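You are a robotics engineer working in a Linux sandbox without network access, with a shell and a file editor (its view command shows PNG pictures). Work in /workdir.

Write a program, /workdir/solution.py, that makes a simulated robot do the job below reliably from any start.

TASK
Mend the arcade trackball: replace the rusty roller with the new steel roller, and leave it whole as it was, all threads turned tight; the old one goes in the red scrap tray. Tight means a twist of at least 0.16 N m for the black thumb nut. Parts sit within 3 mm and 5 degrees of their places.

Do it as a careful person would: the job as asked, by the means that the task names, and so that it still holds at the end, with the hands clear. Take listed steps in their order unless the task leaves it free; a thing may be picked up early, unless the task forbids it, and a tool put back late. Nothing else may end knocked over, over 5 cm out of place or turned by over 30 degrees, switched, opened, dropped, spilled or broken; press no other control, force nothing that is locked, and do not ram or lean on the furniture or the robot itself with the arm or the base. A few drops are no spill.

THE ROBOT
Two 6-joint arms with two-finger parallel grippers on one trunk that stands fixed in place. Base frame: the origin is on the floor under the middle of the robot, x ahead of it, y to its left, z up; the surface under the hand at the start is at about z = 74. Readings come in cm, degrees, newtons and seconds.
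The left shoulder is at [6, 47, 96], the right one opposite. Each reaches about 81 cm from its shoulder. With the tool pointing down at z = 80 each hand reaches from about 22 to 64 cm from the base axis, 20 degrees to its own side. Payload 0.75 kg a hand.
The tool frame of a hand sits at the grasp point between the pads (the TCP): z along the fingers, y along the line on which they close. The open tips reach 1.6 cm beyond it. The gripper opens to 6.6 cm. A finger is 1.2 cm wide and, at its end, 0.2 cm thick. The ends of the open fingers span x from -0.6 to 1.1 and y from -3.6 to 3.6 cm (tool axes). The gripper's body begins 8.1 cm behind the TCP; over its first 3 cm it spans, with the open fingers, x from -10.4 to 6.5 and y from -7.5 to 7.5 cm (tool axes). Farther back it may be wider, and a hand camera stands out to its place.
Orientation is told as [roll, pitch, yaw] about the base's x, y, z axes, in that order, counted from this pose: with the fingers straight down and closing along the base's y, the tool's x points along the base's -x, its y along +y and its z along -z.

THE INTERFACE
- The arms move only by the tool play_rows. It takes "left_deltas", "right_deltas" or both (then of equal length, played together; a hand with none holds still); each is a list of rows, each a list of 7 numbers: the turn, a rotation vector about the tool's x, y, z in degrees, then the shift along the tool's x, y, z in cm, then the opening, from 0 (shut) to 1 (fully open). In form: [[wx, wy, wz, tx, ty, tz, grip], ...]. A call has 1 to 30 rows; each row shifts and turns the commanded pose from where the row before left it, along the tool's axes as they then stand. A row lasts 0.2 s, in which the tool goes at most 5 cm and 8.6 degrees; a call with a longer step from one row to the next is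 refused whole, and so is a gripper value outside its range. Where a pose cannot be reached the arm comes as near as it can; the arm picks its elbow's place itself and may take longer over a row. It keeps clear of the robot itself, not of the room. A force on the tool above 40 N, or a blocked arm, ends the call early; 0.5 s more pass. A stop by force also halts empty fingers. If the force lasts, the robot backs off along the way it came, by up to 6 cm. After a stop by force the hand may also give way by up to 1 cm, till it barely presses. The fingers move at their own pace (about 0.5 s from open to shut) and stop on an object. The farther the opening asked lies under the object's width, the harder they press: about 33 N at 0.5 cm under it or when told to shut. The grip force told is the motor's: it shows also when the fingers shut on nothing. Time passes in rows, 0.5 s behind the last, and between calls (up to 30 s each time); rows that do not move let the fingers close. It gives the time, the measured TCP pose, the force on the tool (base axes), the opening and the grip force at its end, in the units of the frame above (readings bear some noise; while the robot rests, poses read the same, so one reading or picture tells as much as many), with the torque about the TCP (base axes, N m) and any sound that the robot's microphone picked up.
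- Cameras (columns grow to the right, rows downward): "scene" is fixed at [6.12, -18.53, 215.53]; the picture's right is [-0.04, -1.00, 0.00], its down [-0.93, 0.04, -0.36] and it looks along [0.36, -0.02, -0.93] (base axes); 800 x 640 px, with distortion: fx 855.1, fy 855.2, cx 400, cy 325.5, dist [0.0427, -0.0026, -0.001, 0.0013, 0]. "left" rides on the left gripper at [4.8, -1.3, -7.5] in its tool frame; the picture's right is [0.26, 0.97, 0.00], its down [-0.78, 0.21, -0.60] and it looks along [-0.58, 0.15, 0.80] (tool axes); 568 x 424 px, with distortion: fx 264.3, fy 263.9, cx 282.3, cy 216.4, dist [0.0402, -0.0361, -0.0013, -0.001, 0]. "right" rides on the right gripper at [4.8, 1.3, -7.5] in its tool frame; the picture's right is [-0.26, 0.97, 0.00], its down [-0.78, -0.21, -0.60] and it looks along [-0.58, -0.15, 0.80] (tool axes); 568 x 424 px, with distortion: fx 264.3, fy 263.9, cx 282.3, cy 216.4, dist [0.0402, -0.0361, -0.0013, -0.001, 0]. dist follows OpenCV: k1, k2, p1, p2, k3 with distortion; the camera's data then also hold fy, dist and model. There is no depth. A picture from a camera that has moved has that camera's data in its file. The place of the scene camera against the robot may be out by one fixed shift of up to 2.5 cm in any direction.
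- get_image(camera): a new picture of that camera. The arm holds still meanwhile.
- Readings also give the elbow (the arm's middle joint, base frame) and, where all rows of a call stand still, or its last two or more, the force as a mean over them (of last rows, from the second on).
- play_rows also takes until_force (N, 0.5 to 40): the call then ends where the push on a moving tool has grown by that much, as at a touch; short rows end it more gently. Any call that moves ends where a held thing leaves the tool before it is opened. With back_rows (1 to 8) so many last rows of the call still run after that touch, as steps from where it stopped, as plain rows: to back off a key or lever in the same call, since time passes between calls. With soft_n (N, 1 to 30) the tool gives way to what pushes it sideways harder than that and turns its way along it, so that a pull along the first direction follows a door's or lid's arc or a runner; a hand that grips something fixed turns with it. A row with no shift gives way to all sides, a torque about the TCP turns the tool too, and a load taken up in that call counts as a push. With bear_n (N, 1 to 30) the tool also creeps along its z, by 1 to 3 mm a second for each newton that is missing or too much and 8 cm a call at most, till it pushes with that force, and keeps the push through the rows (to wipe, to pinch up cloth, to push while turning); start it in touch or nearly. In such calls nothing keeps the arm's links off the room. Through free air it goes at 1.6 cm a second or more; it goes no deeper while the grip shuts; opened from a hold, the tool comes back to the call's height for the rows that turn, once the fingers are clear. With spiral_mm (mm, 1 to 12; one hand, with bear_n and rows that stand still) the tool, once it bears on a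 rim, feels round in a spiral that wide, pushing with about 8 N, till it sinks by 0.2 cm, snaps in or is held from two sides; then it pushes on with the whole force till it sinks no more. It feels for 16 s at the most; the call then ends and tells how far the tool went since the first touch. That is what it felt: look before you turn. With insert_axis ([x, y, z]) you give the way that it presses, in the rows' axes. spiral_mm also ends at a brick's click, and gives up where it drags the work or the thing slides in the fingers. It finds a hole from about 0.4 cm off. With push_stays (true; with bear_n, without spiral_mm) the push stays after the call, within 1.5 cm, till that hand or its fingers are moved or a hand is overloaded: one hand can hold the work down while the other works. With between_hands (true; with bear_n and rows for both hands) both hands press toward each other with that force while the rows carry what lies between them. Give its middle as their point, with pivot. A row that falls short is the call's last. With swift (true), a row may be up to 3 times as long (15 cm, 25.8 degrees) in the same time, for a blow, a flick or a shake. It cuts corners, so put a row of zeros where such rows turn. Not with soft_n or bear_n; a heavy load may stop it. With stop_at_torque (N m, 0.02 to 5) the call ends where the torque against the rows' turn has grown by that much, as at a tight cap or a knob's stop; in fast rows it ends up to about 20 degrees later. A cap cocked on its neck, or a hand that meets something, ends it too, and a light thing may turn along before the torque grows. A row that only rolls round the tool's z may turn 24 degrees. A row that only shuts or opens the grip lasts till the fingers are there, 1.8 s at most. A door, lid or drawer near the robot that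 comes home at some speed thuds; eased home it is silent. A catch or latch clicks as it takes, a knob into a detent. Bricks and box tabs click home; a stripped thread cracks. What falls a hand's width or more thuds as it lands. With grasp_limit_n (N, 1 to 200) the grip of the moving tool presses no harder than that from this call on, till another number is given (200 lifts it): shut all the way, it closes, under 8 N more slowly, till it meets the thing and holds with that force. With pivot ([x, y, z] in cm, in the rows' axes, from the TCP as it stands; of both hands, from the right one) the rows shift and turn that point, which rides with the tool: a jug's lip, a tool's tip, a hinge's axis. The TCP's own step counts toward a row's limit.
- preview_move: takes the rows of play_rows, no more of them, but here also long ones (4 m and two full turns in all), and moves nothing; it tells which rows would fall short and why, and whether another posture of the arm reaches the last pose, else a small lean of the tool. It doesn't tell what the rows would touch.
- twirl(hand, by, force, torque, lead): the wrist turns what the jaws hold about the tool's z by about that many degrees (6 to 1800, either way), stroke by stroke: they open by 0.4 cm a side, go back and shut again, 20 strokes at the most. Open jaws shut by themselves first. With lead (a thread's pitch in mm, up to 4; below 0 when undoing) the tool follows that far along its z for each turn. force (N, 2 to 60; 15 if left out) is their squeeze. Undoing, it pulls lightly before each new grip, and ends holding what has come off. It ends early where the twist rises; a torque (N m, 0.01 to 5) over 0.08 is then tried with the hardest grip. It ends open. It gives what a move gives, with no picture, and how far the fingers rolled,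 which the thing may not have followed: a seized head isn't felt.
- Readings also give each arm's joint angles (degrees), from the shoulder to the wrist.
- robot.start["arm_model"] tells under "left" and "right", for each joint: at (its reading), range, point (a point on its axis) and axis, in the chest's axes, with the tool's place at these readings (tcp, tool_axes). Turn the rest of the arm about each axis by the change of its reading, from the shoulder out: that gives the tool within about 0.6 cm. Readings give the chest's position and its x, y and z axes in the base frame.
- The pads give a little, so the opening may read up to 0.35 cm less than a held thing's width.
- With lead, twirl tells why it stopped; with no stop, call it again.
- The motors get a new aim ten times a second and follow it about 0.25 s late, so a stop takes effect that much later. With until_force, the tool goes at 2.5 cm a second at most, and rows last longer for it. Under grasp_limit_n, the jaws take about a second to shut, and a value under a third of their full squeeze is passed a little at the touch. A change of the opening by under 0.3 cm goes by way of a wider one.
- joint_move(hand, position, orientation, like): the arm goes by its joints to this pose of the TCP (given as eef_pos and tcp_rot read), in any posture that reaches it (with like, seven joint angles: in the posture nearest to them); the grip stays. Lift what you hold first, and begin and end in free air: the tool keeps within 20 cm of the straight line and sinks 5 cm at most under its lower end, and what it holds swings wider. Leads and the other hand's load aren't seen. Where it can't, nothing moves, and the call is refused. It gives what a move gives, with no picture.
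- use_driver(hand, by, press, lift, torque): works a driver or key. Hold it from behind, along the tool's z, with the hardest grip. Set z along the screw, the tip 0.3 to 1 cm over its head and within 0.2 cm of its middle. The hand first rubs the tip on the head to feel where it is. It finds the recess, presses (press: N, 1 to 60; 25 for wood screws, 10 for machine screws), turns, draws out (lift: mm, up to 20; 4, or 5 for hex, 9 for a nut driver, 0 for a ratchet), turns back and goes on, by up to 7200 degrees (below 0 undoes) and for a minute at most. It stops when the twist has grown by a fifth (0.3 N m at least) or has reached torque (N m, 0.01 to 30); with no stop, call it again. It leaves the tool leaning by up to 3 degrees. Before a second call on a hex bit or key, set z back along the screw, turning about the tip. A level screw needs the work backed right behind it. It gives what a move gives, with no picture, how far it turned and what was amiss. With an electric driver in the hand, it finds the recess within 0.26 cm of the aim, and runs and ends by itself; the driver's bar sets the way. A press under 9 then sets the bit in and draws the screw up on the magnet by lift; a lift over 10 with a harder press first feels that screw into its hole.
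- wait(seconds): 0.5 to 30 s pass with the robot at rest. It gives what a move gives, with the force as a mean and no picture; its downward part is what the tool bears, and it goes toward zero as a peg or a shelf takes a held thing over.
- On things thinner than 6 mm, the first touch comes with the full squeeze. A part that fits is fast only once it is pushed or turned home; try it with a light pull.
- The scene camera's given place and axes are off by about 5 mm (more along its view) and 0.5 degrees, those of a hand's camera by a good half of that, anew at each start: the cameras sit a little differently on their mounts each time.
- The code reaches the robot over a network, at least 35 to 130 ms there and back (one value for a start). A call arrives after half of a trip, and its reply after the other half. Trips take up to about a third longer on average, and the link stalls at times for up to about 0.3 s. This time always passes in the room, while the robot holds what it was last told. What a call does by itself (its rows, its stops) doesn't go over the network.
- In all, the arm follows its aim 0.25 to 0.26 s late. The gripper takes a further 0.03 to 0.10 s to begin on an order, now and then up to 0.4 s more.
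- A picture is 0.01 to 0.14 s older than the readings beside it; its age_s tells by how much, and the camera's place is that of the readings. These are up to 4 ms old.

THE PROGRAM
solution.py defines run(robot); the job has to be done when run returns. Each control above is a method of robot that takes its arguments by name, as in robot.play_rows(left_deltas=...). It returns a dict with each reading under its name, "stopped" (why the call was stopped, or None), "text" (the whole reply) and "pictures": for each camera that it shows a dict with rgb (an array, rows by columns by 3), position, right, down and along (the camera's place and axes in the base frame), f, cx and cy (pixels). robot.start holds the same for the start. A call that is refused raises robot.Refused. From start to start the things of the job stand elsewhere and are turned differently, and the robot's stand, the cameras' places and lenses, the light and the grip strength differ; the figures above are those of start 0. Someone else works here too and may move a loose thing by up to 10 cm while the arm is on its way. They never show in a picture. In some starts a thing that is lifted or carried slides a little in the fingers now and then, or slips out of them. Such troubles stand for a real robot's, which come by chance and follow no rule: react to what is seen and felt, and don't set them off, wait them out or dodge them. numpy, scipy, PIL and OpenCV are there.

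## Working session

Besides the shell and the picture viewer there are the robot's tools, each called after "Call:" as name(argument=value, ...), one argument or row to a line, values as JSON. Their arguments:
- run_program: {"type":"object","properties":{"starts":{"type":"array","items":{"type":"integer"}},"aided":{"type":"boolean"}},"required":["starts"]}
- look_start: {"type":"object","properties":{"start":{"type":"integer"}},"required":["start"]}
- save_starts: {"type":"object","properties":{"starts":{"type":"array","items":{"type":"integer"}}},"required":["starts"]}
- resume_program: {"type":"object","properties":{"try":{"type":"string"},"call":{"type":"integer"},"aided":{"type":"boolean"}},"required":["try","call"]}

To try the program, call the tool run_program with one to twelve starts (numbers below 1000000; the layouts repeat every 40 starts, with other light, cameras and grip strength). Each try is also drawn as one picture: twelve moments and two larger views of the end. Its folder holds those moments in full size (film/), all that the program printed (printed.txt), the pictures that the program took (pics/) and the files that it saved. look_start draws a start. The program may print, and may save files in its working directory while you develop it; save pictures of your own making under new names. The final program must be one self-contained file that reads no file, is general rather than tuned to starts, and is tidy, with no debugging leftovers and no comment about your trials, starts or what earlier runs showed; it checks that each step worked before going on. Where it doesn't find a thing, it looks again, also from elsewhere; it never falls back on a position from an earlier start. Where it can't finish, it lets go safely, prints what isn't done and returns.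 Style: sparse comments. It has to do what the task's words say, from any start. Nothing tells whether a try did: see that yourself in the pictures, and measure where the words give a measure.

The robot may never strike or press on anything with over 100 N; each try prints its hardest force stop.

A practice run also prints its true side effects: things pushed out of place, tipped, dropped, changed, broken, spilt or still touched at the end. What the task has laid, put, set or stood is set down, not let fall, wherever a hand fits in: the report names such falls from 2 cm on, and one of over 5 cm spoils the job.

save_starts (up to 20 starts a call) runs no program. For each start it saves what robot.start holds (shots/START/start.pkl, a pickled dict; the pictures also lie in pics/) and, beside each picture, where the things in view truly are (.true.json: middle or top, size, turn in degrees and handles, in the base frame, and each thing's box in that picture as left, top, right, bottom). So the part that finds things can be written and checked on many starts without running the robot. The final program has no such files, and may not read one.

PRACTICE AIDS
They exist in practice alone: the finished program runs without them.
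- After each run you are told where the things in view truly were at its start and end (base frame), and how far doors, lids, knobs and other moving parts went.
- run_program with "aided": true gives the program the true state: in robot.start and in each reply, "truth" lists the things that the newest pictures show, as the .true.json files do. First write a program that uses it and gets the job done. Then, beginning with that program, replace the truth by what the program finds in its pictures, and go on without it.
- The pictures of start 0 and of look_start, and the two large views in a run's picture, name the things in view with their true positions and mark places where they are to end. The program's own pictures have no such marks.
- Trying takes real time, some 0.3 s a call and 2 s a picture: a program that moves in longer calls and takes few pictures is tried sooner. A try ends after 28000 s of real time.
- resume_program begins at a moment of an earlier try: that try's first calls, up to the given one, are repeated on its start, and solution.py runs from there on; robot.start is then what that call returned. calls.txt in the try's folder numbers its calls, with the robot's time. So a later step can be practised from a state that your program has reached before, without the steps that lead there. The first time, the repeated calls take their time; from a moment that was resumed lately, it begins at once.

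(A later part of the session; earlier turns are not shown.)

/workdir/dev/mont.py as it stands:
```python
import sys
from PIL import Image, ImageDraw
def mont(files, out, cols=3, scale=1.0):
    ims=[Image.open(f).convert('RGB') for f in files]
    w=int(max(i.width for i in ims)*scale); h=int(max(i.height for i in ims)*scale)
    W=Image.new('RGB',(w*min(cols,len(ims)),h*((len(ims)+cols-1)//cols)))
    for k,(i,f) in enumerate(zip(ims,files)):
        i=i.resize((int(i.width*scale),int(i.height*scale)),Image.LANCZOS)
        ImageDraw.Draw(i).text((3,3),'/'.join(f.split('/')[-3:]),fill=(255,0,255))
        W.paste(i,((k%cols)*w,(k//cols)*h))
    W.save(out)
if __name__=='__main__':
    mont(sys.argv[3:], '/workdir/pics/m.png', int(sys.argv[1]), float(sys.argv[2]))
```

View /workdir/pics/t.png

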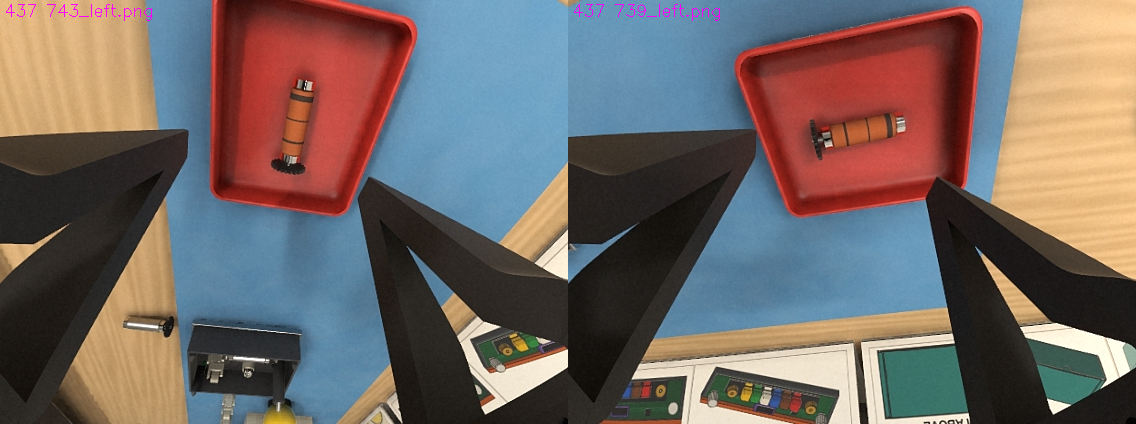

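View /workdir/pics/n.png

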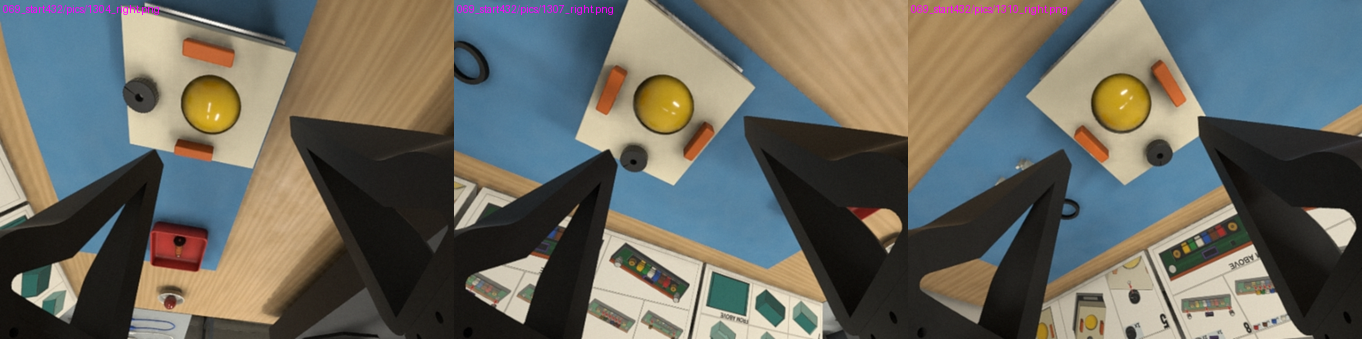

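View /workdir/pics/m.png

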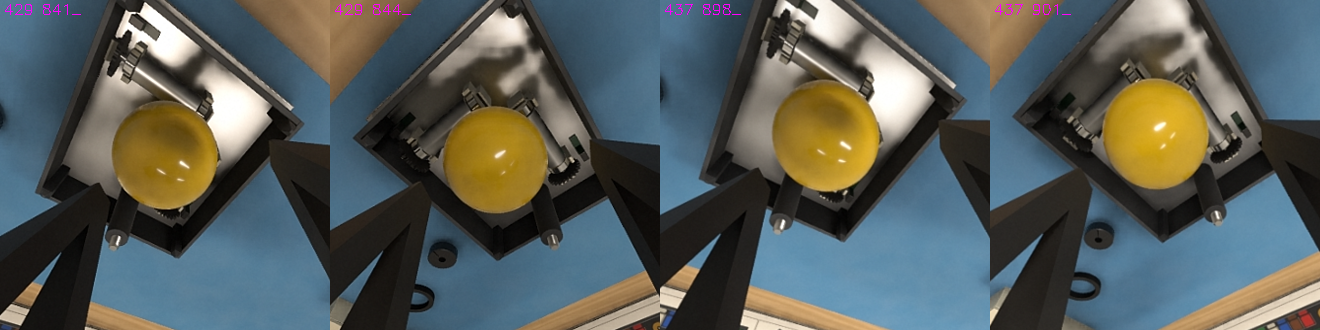

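```bash
cd /workdir && cmp solution.py final_v5.py && cp -r src src_v9 && diff final_v4.py final_v5.py; grep -n "open(\|pickle\|truth\|imwrite\|np.load" solution.py; (timeout 100 python3 dev/fake.py 0 1 4 14 17 34 & timeout 100 python3 dev/fake.py 0 9 20 21 36 7; wait)
```

```text
1351a1352,1367
>     def hems_in(self, part, thing):
>         """Whether a part lies so close beside a thing that the fingers would meet it."""
>         points = apply(inv(part.pose) @ thing.pose, thing.surface())
>         if (thing.pose - part.pose)[2, 3] > 0.5 or part.shapes[0].distance(points).min() > 3:
>             return False
>         cramped, pose, part.pose = self.grasp_costs(thing, thing.pose).min(), part.pose, None
>         free, part.pose = self.grasp_costs(thing, thing.pose).min(), pose
>         return free < min(free + 60, TOO_AWKWARD) <= cramped
> 
>     def clear_way(self, thing):
>         for part in (self.cover, self.nut, self.new, self.ball):
>             if part not in self.assembly and not part.errand and self.hems_in(part, thing):
>                 print(f'The {part.name} is in the way of the {thing.name}.')
>                 self.set_aside(part)
>                 self.find(thing)
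> 
1360d1375
<                 arm, hold, *target = self.route(thing, host, seat)
1361a1377,1378
>                 self.clear_way(thing)
>                 arm, hold, *target = self.route(thing, host, seat)
597:# Spread of the unknowns between readings and truth: joint zeros, the arm's foot, the tool.
The twist on the thumb nut reads 0.50 N m.
The twist on the thumb nut reads 0.50 N m.
The trackball stands 0.00 cm from its place.
1 (4,-20,0.9,y-57) @5,-11 @-17,0 cover:r1/1 @5,-24 new:r4/4 ball:r4/2 @-17,13 rusty:r14/14 rusty:l4/3 new:r8/1 ball:r2/4 cover:r1/1 nut:r18/18 (7, 1, 4) 2881
The twist on the thumb nut reads 0.50 N m.
The twist on the thumb nut reads 0.50 N m.
The trackball stands 0.00 cm from its place.
9 (-1,10,0.9,y-18) @5,-11 @9,-30 cover:r1/0 ball:r4/2 @-11,4 rusty:r1/7 rusty:l4/3 @-11,4 new:l4/4 new:r7/1 ball:r2/4 cover:r0/1 nut:r18/18 (10, 1, 3) 3053
The twist on the thumb nut reads 0.50 N m.
The twist on the thumb nut reads 0.50 N m.
The trackball stands 0.00 cm from its place.
4 (5,-17,0.9,y45) @2,-11 @9,-30 cover:r1/0 @9,-11 new:r6/8 ball:r4/2 @-11,4 rusty:r1/7 rusty:l4/3 new:r9/6 ball:r2/4 cover:r0/1 nut:r18/18 (7, 1, 3) 2891
The twist on the thumb nut reads 0.50 N m.
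The twist on the thumb nut reads 0.50 N m.
The trackball stands 0.00 cm from its place.
20 (7,-17,1.3,y136) @2,-11 @9,-30 cover:r1/0 @-2,-35 new:r4/4 ball:r4/2 @-11,4 rusty:r1/7 rusty:l4/3 new:r7/1 ball:r2/4 cover:r0/1 nut:r18/18 (10, 1, 3) 2892
The twist on the thumb nut reads 0.50 N m.
The twist on the thumb nut reads 0.50 N m.
The trackball stands 0.00 cm from its place.
14 (-11,0,0.1,y-169) @5,-11 @9,-30 cover:r1/0 ball:r5/2 @-17,8 rusty:r1/6 rusty:l4/3 new:r7/1 ball:r2/5 cover:r0/1 nut:r18/18 (7, 1, 4) 2794
The twist on the thumb nut reads 0.50 N m.
The twist on the thumb nut reads 0.50 N m.
The trackball stands 0.00 cm from its place.
21 (8,-12,0.9,y-18) @0,-11 @9,-30 cover:r1/0 @8,-11 new:r3/3 ball:r4/2 @-11,4 rusty:r1/7 rusty:l4/3 new:r9/1 ball:r2/4 cover:r0/1 nut:r18/18 (10, 1, 3) 2885
The twist on the thumb nut reads 0.50 N m.
The twist on the thumb nut reads 0.50 N m.
The trackball stands 0.00 cm from its place.
17 (11,-15,0.9,y110) @4,-11 @9,-30 cover:r1/0 @12,-11 new:r4/14 ball:r5/2 @-11,4 rusty:r1/7 rusty:l4/3 new:r16/2 ball:r2/5 cover:r0/1 nut:r18/18 (9, 1, 3) 2862
```

Call:
run_program(
  starts=[441,443,457,459,460,463,474,479],
)

```text
start 441: the program ran to its end; ended at 2238 s after 1402 calls; force stops 0; side effects: none; picture: runs/072_start441/film.png
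truly, at the start (base frame, cm): new steel roller middle [49.8, -24.1, 75.7], turned -57.0 degrees; large yellow ball middle [46.0, -4.0, 79.6], turned -90.0 degrees; cream trackball cover middle [46.8, -4.0, 80.7], turned -90.0 degrees; black thumb nut middle [51.6, -4.0, 82.0], turned -90.0 degrees; red scrap tray top [47.5, 27.0, 75.2], turned -90.0 degrees; red scrap tray middle [47.5, 27.0, 76.0], turned -90.0 degrees; arcade trackball housing middle [46.9, -4.0, 78.3], turned -90.0 degrees; blue work board middle [53.5, -4.0, 75.4], turned -90.0 degrees
truly, at the end (base frame, cm): large yellow ball middle [46.1, -3.9, 79.6], turned -92.0 degrees; cream trackball cover middle [46.9, -4.0, 80.7], turned -90.0 degrees; black thumb nut middle [51.7, -3.9, 82.0], turned -88.0 degrees; rusty roller middle [47.6, 26.6, 76.1], turned -91.0 degrees; red scrap tray top [47.5, 27.0, 75.2], turned -90.0 degrees; red trackball ball middle [45.7, 52.6, 76.4], turned -32.0 degrees; small white dish middle [45.7, 52.6, 75.0], turned -32.0 degrees; red scrap tray middle [47.5, 27.0, 76.0], turned -90.0 degrees
Done: find the parts
Done: take off the thumb nut
Done: take off the cover
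Done: take out the ball
Done: put the rusty roller in the scrap tray
Done: seat the new roller
Done: seat the ball
Done: seat the cover
The twist on the thumb nut reads 0.29 N m.
The twist on the thumb nut reads 0.45 N m.
Done: screw the thumb nut tight
The trackball stands 0.09 cm from its place.
Done: slide the trackball back to its place

start 443: the program ran to its end; ended at 2243 s after 1521 calls; force stops 0; side effects: none; picture: runs/072_start443/film.png
truly, at the start (base frame, cm): new steel roller middle [36.0, -23.1, 74.9], turned 103.0 degrees; large yellow ball middle [46.0, -4.0, 79.6], turned -90.0 degrees; cream trackball cover middle [46.8, -4.0, 80.7], turned -90.0 degrees; black thumb nut middle [51.6, -4.0, 82.0], turned -90.0 degrees; red scrap tray top [47.5, 27.0, 75.2], turned -90.0 degrees; red scrap tray middle [47.5, 27.0, 76.0], turned -90.0 degrees; arcade trackball housing middle [46.9, -4.0, 78.3], turned -90.0 degrees; blue work board middle [53.5, -4.0, 75.4], turned -90.0 degrees; red trackball ball middle [45.6, 48.8, 76.4], turned 21.0 degrees; small white dish middle [45.6, 48.8, 75.0], turned 21.0 degrees
truly, at the end (base frame, cm): large yellow ball middle [46.0, -4.0, 79.6], turned -82.0 degrees; cream trackball cover middle [46.9, -4.1, 80.7], turned -90.0 degrees; black thumb nut middle [51.7, -4.0, 82.0], turned 174.0 degrees; rusty roller middle [47.6, 26.7, 76.1], turned -88.0 degrees; red scrap tray middle [47.5, 27.0, 76.0], turned -90.0 degrees
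Done: find the parts
Done: take off the thumb nut
Done: take off the cover
Done: take out the ball
Done: put the rusty roller in the scrap tray
Done: seat the new roller
Done: seat the ball
Done: seat the cover
Trying again, because the thumb nut is not where it was.
The twist on the thumb nut reads 0.26 N m.
The twist on the thumb nut reads 0.44 N m.
Done: screw the thumb nut tight
The trackball stands 0.09 cm from its place.
Done: slide the trackball back to its place

start 457: the program ran to its end; ended at 2147 s after 1318 calls; force stops 0; side effects: none; picture: runs/072_start457/film.png
truly, at the start (base frame, cm): new steel roller middle [56.5, -18.6, 75.7], turned 110.0 degrees; large yellow ball middle [46.0, -4.0, 79.6], turned -90.0 degrees; cream trackball cover middle [46.8, -4.0, 80.7], turned -90.0 degrees; black thumb nut middle [51.6, -4.0, 82.0], turned -90.0 degrees; red scrap tray top [47.5, 27.0, 75.2], turned -90.0 degrees; red scrap tray middle [47.5, 27.0, 76.0], turned -90.0 degrees; arcade trackball housing middle [46.9, -4.0, 78.3], turned -90.0 degrees; blue work board middle [53.5, -4.0, 75.4], turned -90.0 degrees; red trackball ball middle [49.9, 45.1, 76.4], turned 1.0 degrees; small white dish middle [49.9, 45.1, 75.0], turned 1.0 degrees
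truly, at the end (base frame, cm): steel roller middle [47.9, -1.4, 77.1], turned 0.0 degrees; large yellow ball middle [46.0, -4.0, 79.6], turned -86.0 degrees; cream trackball cover middle [46.8, -4.0, 80.7], turned -90.0 degrees; black thumb nut middle [51.7, -4.0, 82.0], turned -4.0 degrees; rusty roller middle [47.4, 26.7, 76.1], turned -90.0 degrees; red scrap tray top [47.5, 27.0, 75.2], turned -90.0 degrees; red trackball ball middle [49.9, 45.1, 76.4], turned 1.0 degrees; red scrap tray middle [47.5, 27.0, 76.0], turned -90.0 degrees; small white dish middle [49.9, 45.1, 75.0], turned 1.0 degrees
Done: find the parts
Done: take off the thumb nut
Done: take off the cover
Done: take out the ball
Done: put the rusty roller in the scrap tray
Done: seat the new roller
Done: seat the ball
Done: seat the cover
The twist on the thumb nut reads 0.39 N m.
The twist on the thumb nut reads 0.39 N m.
Done: screw the thumb nut tight
The trackball stands 0.02 cm from its place.
Done: slide the trackball back to its place

start 459: the program ran to its end; ended at 2228 s after 1465 calls; force stops 0; side effects: none; picture: runs/072_start459/film.png
truly, at the start (base frame, cm): new steel roller middle [42.8, -26.5, 75.7], turned -153.0 degrees; large yellow ball middle [46.0, -4.0, 79.6], turned -90.0 degrees; cream trackball cover middle [46.8, -4.0, 80.7], turned -90.0 degrees; black thumb nut middle [51.6, -4.0, 82.0], turned -90.0 degrees; red scrap tray top [47.5, 27.0, 75.2], turned -90.0 degrees; arcade trackball housing middle [46.9, -4.0, 78.3], turned -90.0 degrees; blue work board middle [53.5, -4.0, 75.4], turned -90.0 degrees; red scrap tray middle [47.5, 27.0, 76.0], turned -90.0 degrees
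truly, at the end (base frame, cm): large yellow ball middle [46.0, -4.0, 79.6], turned -87.0 degrees; cream trackball cover middle [46.8, -4.0, 80.7], turned -89.0 degrees; black thumb nut middle [51.6, -4.0, 82.0], turned -127.0 degrees; rusty roller middle [47.4, 26.7, 76.1], turned -90.0 degrees; red scrap tray top [47.5, 27.0, 75.2], turned -90.0 degrees; red trackball ball middle [42.2, 45.7, 76.4], turned -26.0 degrees; small white dish middle [42.2, 45.7, 75.0], turned -26.0 degrees; red scrap tray middle [47.5, 27.0, 76.0], turned -90.0 degrees
Done: find the parts
Done: take off the thumb nut
Done: take off the cover
Done: take out the ball
Done: put the rusty roller in the scrap tray
Done: seat the new roller
Done: seat the ball
Done: seat the cover
The twist on the thumb nut reads 0.39 N m.
The twist on the thumb nut reads 0.10 N m.
The twist on the thumb nut reads 0.39 N m.
The twist on the thumb nut reads 0.39 N m.
Done: screw the thumb nut tight
The trackball stands 0.10 cm from its place.
Done: slide the trackball back to its place

start 460: the program ran to its end; ended at 2150 s after 1406 calls; force stops 0; side effects: none; picture: runs/072_start460/film.png
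truly, at the start (base frame, cm): new steel roller middle [53.1, -20.7, 76.1], turned 136.0 degrees; large yellow ball middle [46.0, -4.0, 79.6], turned -90.0 degrees; cream trackball cover middle [46.8, -4.0, 80.7], turned -90.0 degrees; black thumb nut middle [51.6, -4.0, 82.0], turned -90.0 degrees; red scrap tray top [47.5, 27.0, 75.2], turned -90.0 degrees; arcade trackball housing middle [46.9, -4.0, 78.3], turned -90.0 degrees; red scrap tray middle [47.5, 27.0, 76.0], turned -90.0 degrees; blue work board middle [53.5, -4.0, 75.4], turned -90.0 degrees; red trackball ball middle [47.4, 45.3, 76.4], turned 14.0 degrees
truly, at the end (base frame, cm): large yellow ball middle [46.1, -3.9, 79.6], turned -84.0 degrees; cream trackball cover middle [46.9, -4.0, 80.7], turned -90.0 degrees; rusty roller middle [47.4, 26.6, 76.1], turned -90.0 degrees; red scrap tray top [47.5, 27.0, 75.2], turned -90.0 degrees; red trackball ball middle [47.4, 45.3, 76.4], turned 14.0 degrees; small white dish middle [47.4, 45.3, 75.0], turned 14.0 degrees; red scrap tray middle [47.5, 27.0, 76.0], turned -90.0 degrees
Done: find the parts
Done: take off the thumb nut
Done: take off the cover
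Done: take out the ball
Done: put the rusty roller in the scrap tray
Done: seat the new roller
Done: seat the ball
Done: seat the cover
The twist on the thumb nut reads 0.48 N m.
The twist on the thumb nut reads 0.40 N m.
Done: screw the thumb nut tight
The trackball stands 0.07 cm from its place.
Done: slide the trackball back to its place

start 463: the program ran to its end; ended at 2056 s after 1347 calls; force stops 0; side effects: none; picture: runs/072_start463/film.png
truly, at the start (base frame, cm): new steel roller middle [52.4, -33.1, 75.7], turned -77.0 degrees; large yellow ball middle [51.0, -9.0, 79.6], turned -90.0 degrees; cream trackball cover middle [51.9, -9.0, 80.7], turned -90.0 degrees; black thumb nut middle [56.6, -9.0, 82.0], turned -90.0 degrees; red scrap tray top [52.5, 22.0, 75.2], turned -90.0 degrees; red scrap tray middle [52.5, 22.0, 76.0], turned -90.0 degrees; arcade trackball housing middle [51.9, -9.0, 78.3], turned -90.0 degrees; blue work board middle [58.5, -9.0, 75.4], turned -90.0 degrees
truly, at the end (base frame, cm): new steel roller middle [48.4, -10.8, 77.1], turned -90.0 degrees; steel roller middle [52.8, -6.4, 77.1], turned 0.0 degrees; large yellow ball middle [51.0, -8.9, 79.6], turned -89.0 degrees; cream trackball cover middle [51.8, -9.0, 80.7], turned -90.0 degrees; black thumb nut middle [56.6, -9.0, 82.0], turned -176.0 degrees; rusty roller middle [52.4, 21.7, 76.1], turned -91.0 degrees; red scrap tray top [52.5, 22.0, 75.2], turned -90.0 degrees; small white dish middle [49.0, 46.1, 75.0], turned 15.0 degrees; red scrap tray middle [52.5, 22.0, 76.0], turned -90.0 degrees
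Done: find the parts
Done: take off the thumb nut
Done: take off the cover
Done: take out the ball
Done: put the rusty roller in the scrap tray
Done: seat the new roller
Done: seat the ball
Done: seat the cover
Trying again, because the right hand cannot get at the thumb nut there.
The twist on the thumb nut reads 0.39 N m.
The twist on the thumb nut reads 0.40 N m.
Done: screw the thumb nut tight
The trackball stands 0.08 cm from its place.
Done: slide the trackball back to its place

start 474: the program ran to its end; ended at 2101 s after 1315 calls; force stops 0; side effects: none; picture: runs/072_start474/film.png
truly, at the start (base frame, cm): new steel roller middle [52.8, -25.8, 75.7], turned -175.0 degrees; large yellow ball middle [46.0, -4.0, 79.6], turned -90.0 degrees; cream trackball cover middle [46.8, -4.0, 80.7], turned -90.0 degrees; black thumb nut middle [51.6, -4.0, 82.0], turned -90.0 degrees; red scrap tray top [47.5, 27.0, 75.2], turned -90.0 degrees; arcade trackball housing middle [46.9, -4.0, 78.3], turned -90.0 degrees; red scrap tray middle [47.5, 27.0, 76.0], turned -90.0 degrees; blue work board middle [53.5, -4.0, 75.4], turned -90.0 degrees
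truly, at the end (base frame, cm): new steel roller middle [43.5, -5.7, 77.1], turned -90.0 degrees; steel roller middle [47.8, -1.3, 77.1], turned 0.0 degrees; large yellow ball middle [46.0, -3.8, 79.6], turned -90.0 degrees; cream trackball cover middle [46.8, -3.8, 80.7], turned -90.0 degrees; black thumb nut middle [51.6, -3.8, 82.0], turned -59.0 degrees; rusty roller middle [47.5, 26.5, 76.1], turned -90.0 degrees; red scrap tray top [47.5, 27.0, 75.2], turned -90.0 degrees; red scrap tray middle [47.5, 27.0, 76.0], turned -90.0 degrees; red trackball ball middle [50.8, 50.7, 76.4], turned -26.0 degrees; small white dish middle [50.8, 50.7, 75.0], turned -26.0 degrees
Done: find the parts
Done: take off the thumb nut
Done: take off the cover
Done: take out the ball
Trying again, because the rusty roller slipped out of the fingers.
Trying again, because the rusty roller slipped out of the fingers.
Done: put the rusty roller in the scrap tray
Done: seat the new roller
Done: seat the ball
Done: seat the cover
The twist on the thumb nut reads 0.26 N m.
The twist on the thumb nut reads 0.32 N m.
Done: screw the thumb nut tight
The trackball stands 0.15 cm from its place.
Done: slide the trackball back to its place

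start 479: the program ran to its end; ended at 2069 s after 1340 calls; force stops 0; side effects: none; picture: runs/072_start479/film.png
truly, at the start (base frame, cm): new steel roller middle [50.9, -25.3, 75.7], turned -147.0 degrees; large yellow ball middle [46.0, -4.0, 79.6], turned -90.0 degrees; cream trackball cover middle [46.8, -4.0, 80.7], turned -90.0 degrees; black thumb nut middle [51.6, -4.0, 82.0], turned -90.0 degrees; red scrap tray top [47.5, 27.0, 75.2], turned -90.0 degrees; red scrap tray middle [47.5, 27.0, 76.0], turned -90.0 degrees; arcade trackball housing middle [46.9, -4.0, 78.3], turned -90.0 degrees; blue work board middle [53.5, -4.0, 75.4], turned -90.0 degrees
truly, at the end (base frame, cm): large yellow ball middle [46.0, -3.9, 79.6], turned -87.0 degrees; cream trackball cover middle [46.8, -3.9, 80.7], turned -90.0 degrees; black thumb nut middle [51.7, -3.9, 82.0], turned -39.0 degrees; rusty roller middle [47.5, 26.6, 76.1], turned -90.0 degrees; red trackball ball middle [42.1, 49.9, 76.4], turned -34.0 degrees; small white dish middle [42.1, 49.9, 75.0], turned -34.0 degrees; red scrap tray middle [47.5, 27.0, 76.0], turned -90.0 degrees
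Done: find the parts
Done: take off the thumb nut
Done: take off the cover
Done: take out the ball
Done: put the rusty roller in the scrap tray
Done: seat the new roller
Done: seat the ball
Done: seat the cover
The twist on the thumb nut reads 0.40 N m.
The twist on the thumb nut reads 0.39 N m.
Done: screw the thumb nut tight
The trackball stands 0.10 cm from its place.
Done: slide the trackball back to its place
```

```bash
cd /workdir && python3 dev/mont.py 3 0.8 $(ls runs/072_start460/pics/*.png | sort -t/ -k4 -n | tail -3) && cp pics/m.png pics/n.png && python3 dev/last_open.py 072_start441 072_start443 072_start457 072_start459 072_start460 072_start479; cmp solution.py final_v5.py
```

```text
(no output)
```

View /workdir/pics/m.png

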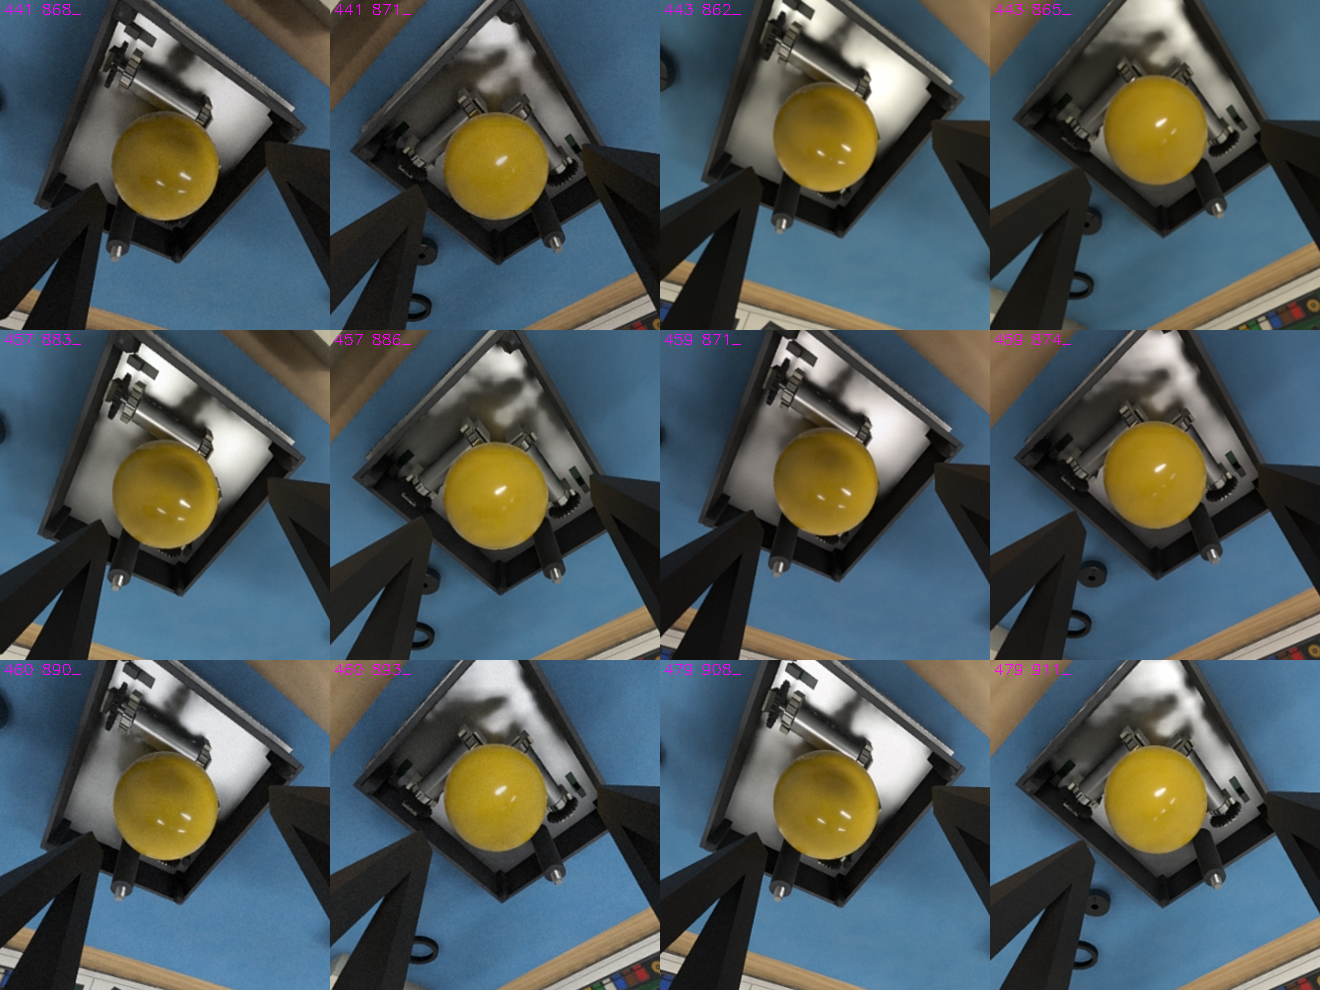

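View /workdir/pics/n.png

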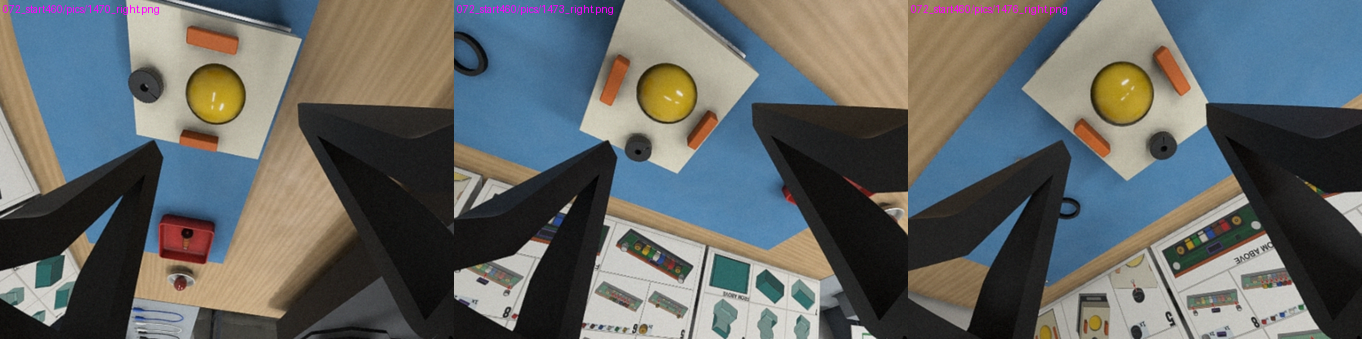

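Call:
run_program(
  starts=[1202,5371,20448,77021,314176,860029],
)

```text
start 1202: the program ran to its end; ended at 1868 s after 1147 calls; force stops 0; side effects: none; picture: runs/073_start1202/film.png
truly, at the start (base frame, cm): new steel roller middle [34.7, -16.7, 74.9], turned 159.0 degrees; large yellow ball middle [46.0, -9.0, 79.6], turned -90.0 degrees; cream trackball cover middle [46.9, -9.0, 80.7], turned -90.0 degrees; black thumb nut middle [51.6, -9.0, 82.0], turned -90.0 degrees; red scrap tray top [47.5, 22.0, 75.2], turned -90.0 degrees; arcade trackball housing middle [46.9, -9.0, 78.3], turned -90.0 degrees; red scrap tray middle [47.5, 22.0, 76.0], turned -90.0 degrees; blue work board middle [53.5, -9.0, 75.4], turned -90.0 degrees
truly, at the end (base frame, cm): new steel roller middle [43.6, -10.8, 77.1], turned -90.0 degrees; steel roller middle [48.0, -6.4, 77.1], turned 0.0 degrees; large yellow ball middle [46.1, -8.9, 79.6], turned -91.0 degrees; cream trackball cover middle [47.0, -9.0, 80.7], turned -90.0 degrees; black thumb nut middle [51.8, -8.9, 82.0], turned 7.0 degrees; rusty roller middle [47.2, 21.7, 76.1], turned -92.0 degrees; red scrap tray top [47.5, 22.0, 75.2], turned -90.0 degrees; red trackball ball middle [50.8, 46.5, 76.4], turned 2.0 degrees; small white dish middle [50.8, 46.5, 75.0], turned 2.0 degrees; red scrap tray middle [47.5, 22.0, 76.0], turned -90.0 degrees
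Done: find the parts
Done: take off the thumb nut
Done: take off the cover
Done: take out the ball
Done: put the rusty roller in the scrap tray
Done: seat the new roller
Done: seat the ball
Done: seat the cover
The twist on the thumb nut reads 0.37 N m.
The twist on the thumb nut reads 0.41 N m.
Done: screw the thumb nut tight
The trackball stands 0.12 cm from its place.
Done: slide the trackball back to its place

start 5371: the program ran to its end; ended at 1893 s after 1223 calls; force stops 0; side effects: none; picture: runs/073_start5371/film.png
truly, at the start (base frame, cm): new steel roller middle [35.2, -0.6, 74.9], turned -170.0 degrees; large yellow ball middle [46.0, -4.0, 79.6], turned -90.0 degrees; cream trackball cover middle [46.8, -4.0, 80.7], turned -90.0 degrees; black thumb nut middle [51.6, -4.0, 82.0], turned -90.0 degrees; red scrap tray top [47.5, 27.0, 75.2], turned -90.0 degrees; arcade trackball housing middle [46.9, -4.0, 78.3], turned -90.0 degrees; blue work board middle [53.5, -4.0, 75.4], turned -90.0 degrees; red scrap tray middle [47.5, 27.0, 76.0], turned -90.0 degrees; red trackball ball middle [50.8, 45.1, 76.4], turned 33.0 degrees
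truly, at the end (base frame, cm): new steel roller middle [43.5, -5.8, 77.1], turned -90.0 degrees; steel roller middle [47.9, -1.5, 77.1], turned 0.0 degrees; large yellow ball middle [46.0, -4.0, 79.6], turned -90.0 degrees; cream trackball cover middle [46.9, -4.1, 80.7], turned -90.0 degrees; black thumb nut middle [51.7, -4.0, 82.0], turned -64.0 degrees; rusty roller middle [47.6, 26.6, 76.1], turned -90.0 degrees; red scrap tray top [47.5, 27.0, 75.2], turned -90.0 degrees; red trackball ball middle [50.8, 45.1, 76.4], turned 33.0 degrees; red scrap tray middle [47.5, 27.0, 76.0], turned -90.0 degrees; small white dish middle [50.8, 45.1, 75.0], turned 33.0 degrees
Done: find the parts
Done: take off the thumb nut
Done: take off the cover
Done: take out the ball
Done: put the rusty roller in the scrap tray
Done: seat the new roller
Done: seat the ball
Done: seat the cover
The twist on the thumb nut reads 0.31 N m.
The twist on the thumb nut reads 0.45 N m.
Done: screw the thumb nut tight
The trackball stands 0.11 cm from its place.
Done: slide the trackball back to its place

start 20448: the program ran to its end; ended at 1920 s after 1142 calls; force stops 0; side effects: none; picture: runs/073_start20448/film.png
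truly, at the start (base frame, cm): new steel roller middle [55.1, -28.0, 76.1], turned 82.0 degrees; large yellow ball middle [46.0, -14.0, 79.6], turned -90.0 degrees; cream trackball cover middle [46.8, -14.0, 80.7], turned -90.0 degrees; black thumb nut middle [51.6, -14.0, 82.0], turned -90.0 degrees; red scrap tray top [47.5, 17.0, 75.2], turned -90.0 degrees; red scrap tray middle [47.5, 17.0, 76.0], turned -90.0 degrees; arcade trackball housing middle [46.9, -14.0, 78.3], turned -90.0 degrees; blue work board middle [53.5, -14.0, 75.4], turned -90.0 degrees; red trackball ball middle [48.0, 38.0, 76.4], turned -25.0 degrees; small white dish middle [48.0, 38.0, 75.0], turned -25.0 degrees
truly, at the end (base frame, cm): steel roller middle [47.9, -11.3, 77.1], turned 0.0 degrees; large yellow ball middle [46.0, -13.8, 79.6], turned -92.0 degrees; cream trackball cover middle [46.9, -13.9, 80.7], turned -90.0 degrees; black thumb nut middle [51.7, -13.8, 82.0], turned -23.0 degrees; rusty roller middle [47.4, 16.6, 76.1], turned -91.0 degrees; red scrap tray top [47.5, 17.0, 75.2], turned -90.0 degrees; red trackball ball middle [48.0, 38.0, 76.4], turned -25.0 degrees; small white dish middle [48.0, 38.0, 75.0], turned -25.0 degrees; arcade trackball housing middle [46.9, -13.8, 78.3], turned -90.0 degrees; red scrap tray middle [47.5, 17.0, 76.0], turned -90.0 degrees
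Done: find the parts
Done: take off the thumb nut
Done: take off the cover
Done: take out the ball
Done: put the rusty roller in the scrap tray
Done: seat the new roller
Done: seat the ball
Done: seat the cover
The twist on the thumb nut reads 0.34 N m.
The twist on the thumb nut reads 0.43 N m.
Done: screw the thumb nut tight
The trackball stands 0.16 cm from its place.
Done: slide the trackball back to its place

start 77021: the program ran to its end; ended at 2202 s after 1399 calls; force stops 0; side effects: none; picture: runs/073_start77021/film.png
truly, at the start (base frame, cm): new steel roller middle [54.0, -16.0, 75.7], turned -18.0 degrees; large yellow ball middle [46.0, -4.0, 79.6], turned -90.0 degrees; cream trackball cover middle [46.8, -4.0, 80.7], turned -90.0 degrees; black thumb nut middle [51.6, -4.0, 82.0], turned -90.0 degrees; red scrap tray top [47.5, 27.0, 75.2], turned -90.0 degrees; red scrap tray middle [47.5, 27.0, 76.0], turned -90.0 degrees; arcade trackball housing middle [46.9, -4.0, 78.3], turned -90.0 degrees; blue work board middle [53.5, -4.0, 75.4], turned -90.0 degrees; red trackball ball middle [42.8, 53.1, 76.4], turned -34.0 degrees; small white dish middle [42.8, 53.1, 75.0], turned -34.0 degrees
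truly, at the end (base frame, cm): large yellow ball middle [46.1, -3.9, 79.6], turned -97.0 degrees; cream trackball cover middle [47.0, -3.9, 80.7], turned -90.0 degrees; black thumb nut middle [51.7, -3.9, 82.0], turned 7.0 degrees; rusty roller middle [47.3, 26.7, 76.1], turned -92.0 degrees; red scrap tray top [47.5, 27.0, 75.2], turned -90.0 degrees; red trackball ball middle [42.8, 53.1, 76.4], turned -34.0 degrees; small white dish middle [42.8, 53.1, 75.0], turned -34.0 degrees; red scrap tray middle [47.5, 27.0, 76.0], turned -90.0 degrees
Done: find the parts
Done: take off the thumb nut
Done: take off the cover
Done: take out the ball
Trying again, because the rusty roller slipped out of the fingers.
Done: put the rusty roller in the scrap tray
Done: seat the new roller
Done: seat the ball
Trying again, because the cover slipped out of the fingers.
Done: seat the cover
The twist on the thumb nut reads 0.32 N m.
The twist on the thumb nut reads 0.27 N m.
Done: screw the thumb nut tight
The trackball stands 0.16 cm from its place.
Done: slide the trackball back to its place

start 314176: the program ran to its end; ended at 1958 s after 1251 calls; force stops 0; side effects: none; picture: runs/073_start314176/film.png
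truly, at the start (base frame, cm): new steel roller middle [50.5, -14.1, 75.7], turned 37.0 degrees; large yellow ball middle [46.0, -4.0, 79.6], turned -90.0 degrees; cream trackball cover middle [46.8, -4.0, 80.7], turned -90.0 degrees; black thumb nut middle [51.6, -4.0, 82.0], turned -90.0 degrees; red scrap tray top [47.5, 27.0, 75.2], turned -90.0 degrees; red scrap tray middle [47.5, 27.0, 76.0], turned -90.0 degrees; arcade trackball housing middle [46.9, -4.0, 78.3], turned -90.0 degrees; blue work board middle [53.5, -4.0, 75.4], turned -90.0 degrees; red trackball ball middle [44.0, 50.5, 76.4], turned -5.0 degrees; small white dish middle [44.0, 50.5, 75.0], turned -5.0 degrees
truly, at the end (base frame, cm): large yellow ball middle [46.0, -3.9, 79.6], turned -79.0 degrees; cream trackball cover middle [46.8, -4.0, 80.7], turned -89.0 degrees; black thumb nut middle [51.6, -3.9, 82.0], turned -80.0 degrees; rusty roller middle [47.6, 26.5, 76.1], turned -90.0 degrees; red scrap tray top [47.5, 27.0, 75.2], turned -90.0 degrees; red trackball ball middle [44.0, 50.5, 76.4], turned -5.0 degrees; small white dish middle [44.0, 50.5, 75.0], turned -5.0 degrees; red scrap tray middle [47.5, 27.0, 76.0], turned -90.0 degrees
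Done: find the parts
Done: take off the thumb nut
Done: take off the cover
Done: take out the ball
Done: put the rusty roller in the scrap tray
Done: seat the new roller
Done: seat the ball
Done: seat the cover
The twist on the thumb nut reads 0.44 N m.
The twist on the thumb nut reads 0.43 N m.
Done: screw the thumb nut tight
The trackball stands 0.06 cm from its place.
Done: slide the trackball back to its place

start 860029: the program ran to its end; ended at 1916 s after 1252 calls; force stops 0; side effects: none; picture: runs/073_start860029/film.png
truly, at the start (base frame, cm): new steel roller middle [42.1, -30.3, 75.7], turned -177.0 degrees; large yellow ball middle [46.0, -4.0, 79.6], turned -90.0 degrees; cream trackball cover middle [46.9, -4.0, 80.7], turned -90.0 degrees; black thumb nut middle [51.6, -4.0, 82.0], turned -90.0 degrees; red scrap tray top [47.5, 27.0, 75.2], turned -90.0 degrees; arcade trackball housing middle [46.9, -4.0, 78.3], turned -90.0 degrees; blue work board middle [53.5, -4.0, 75.4], turned -90.0 degrees; red scrap tray middle [47.5, 27.0, 76.0], turned -90.0 degrees
truly, at the end (base frame, cm): new steel roller middle [43.6, -5.8, 77.1], turned -89.0 degrees; large yellow ball middle [46.1, -3.9, 79.6], turned -84.0 degrees; cream trackball cover middle [47.0, -3.9, 80.7], turned -89.0 degrees; black thumb nut middle [51.8, -3.8, 82.0], turned -43.0 degrees; rusty roller middle [47.1, 26.6, 76.1], turned -93.0 degrees; red scrap tray top [47.4, 27.0, 75.2], turned -90.0 degrees; red scrap tray middle [47.4, 27.0, 76.0], turned -90.0 degrees; red trackball ball middle [50.0, 53.5, 76.4], turned -31.0 degrees; small white dish middle [50.0, 53.5, 75.0], turned -31.0 degrees
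Done: find the parts
Done: take off the thumb nut
Done: take off the cover
Done: take out the ball
Done: put the rusty roller in the scrap tray
Done: seat the new roller
Done: seat the ball
Done: seat the cover
The twist on the thumb nut reads 0.43 N m.
The twist on the thumb nut reads 0.43 N m.
Done: screw the thumb nut tight
The trackball stands 0.14 cm from its place.
Done: slide the trackball back to its place
```

```bash
cd /workdir && python3 dev/last_open.py 073_start20448 073_start77021 073_start314176; cmp solution.py final_v5.py && cmp solution.py runs/073_start77021/solution.py && echo same; grep -nE "^(import|from) " solution.py; grep -nE "open\(|pickle|imwrite|np\.load|\['truth'\]" solution.py
```

```text
same
6:import contextlib
7:import functools
8:import itertools
10:import cv2
11:import numpy as np
12:from scipy.spatial.transform import Rotation
```

View /workdir/pics/m.png

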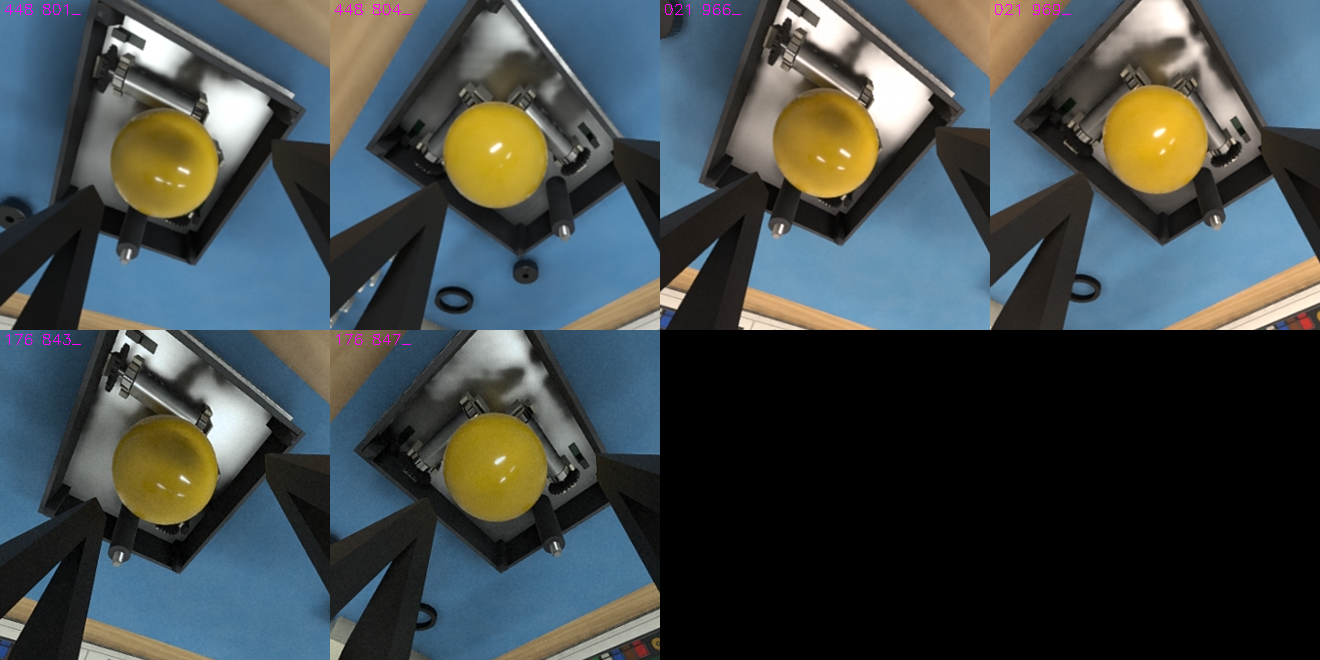

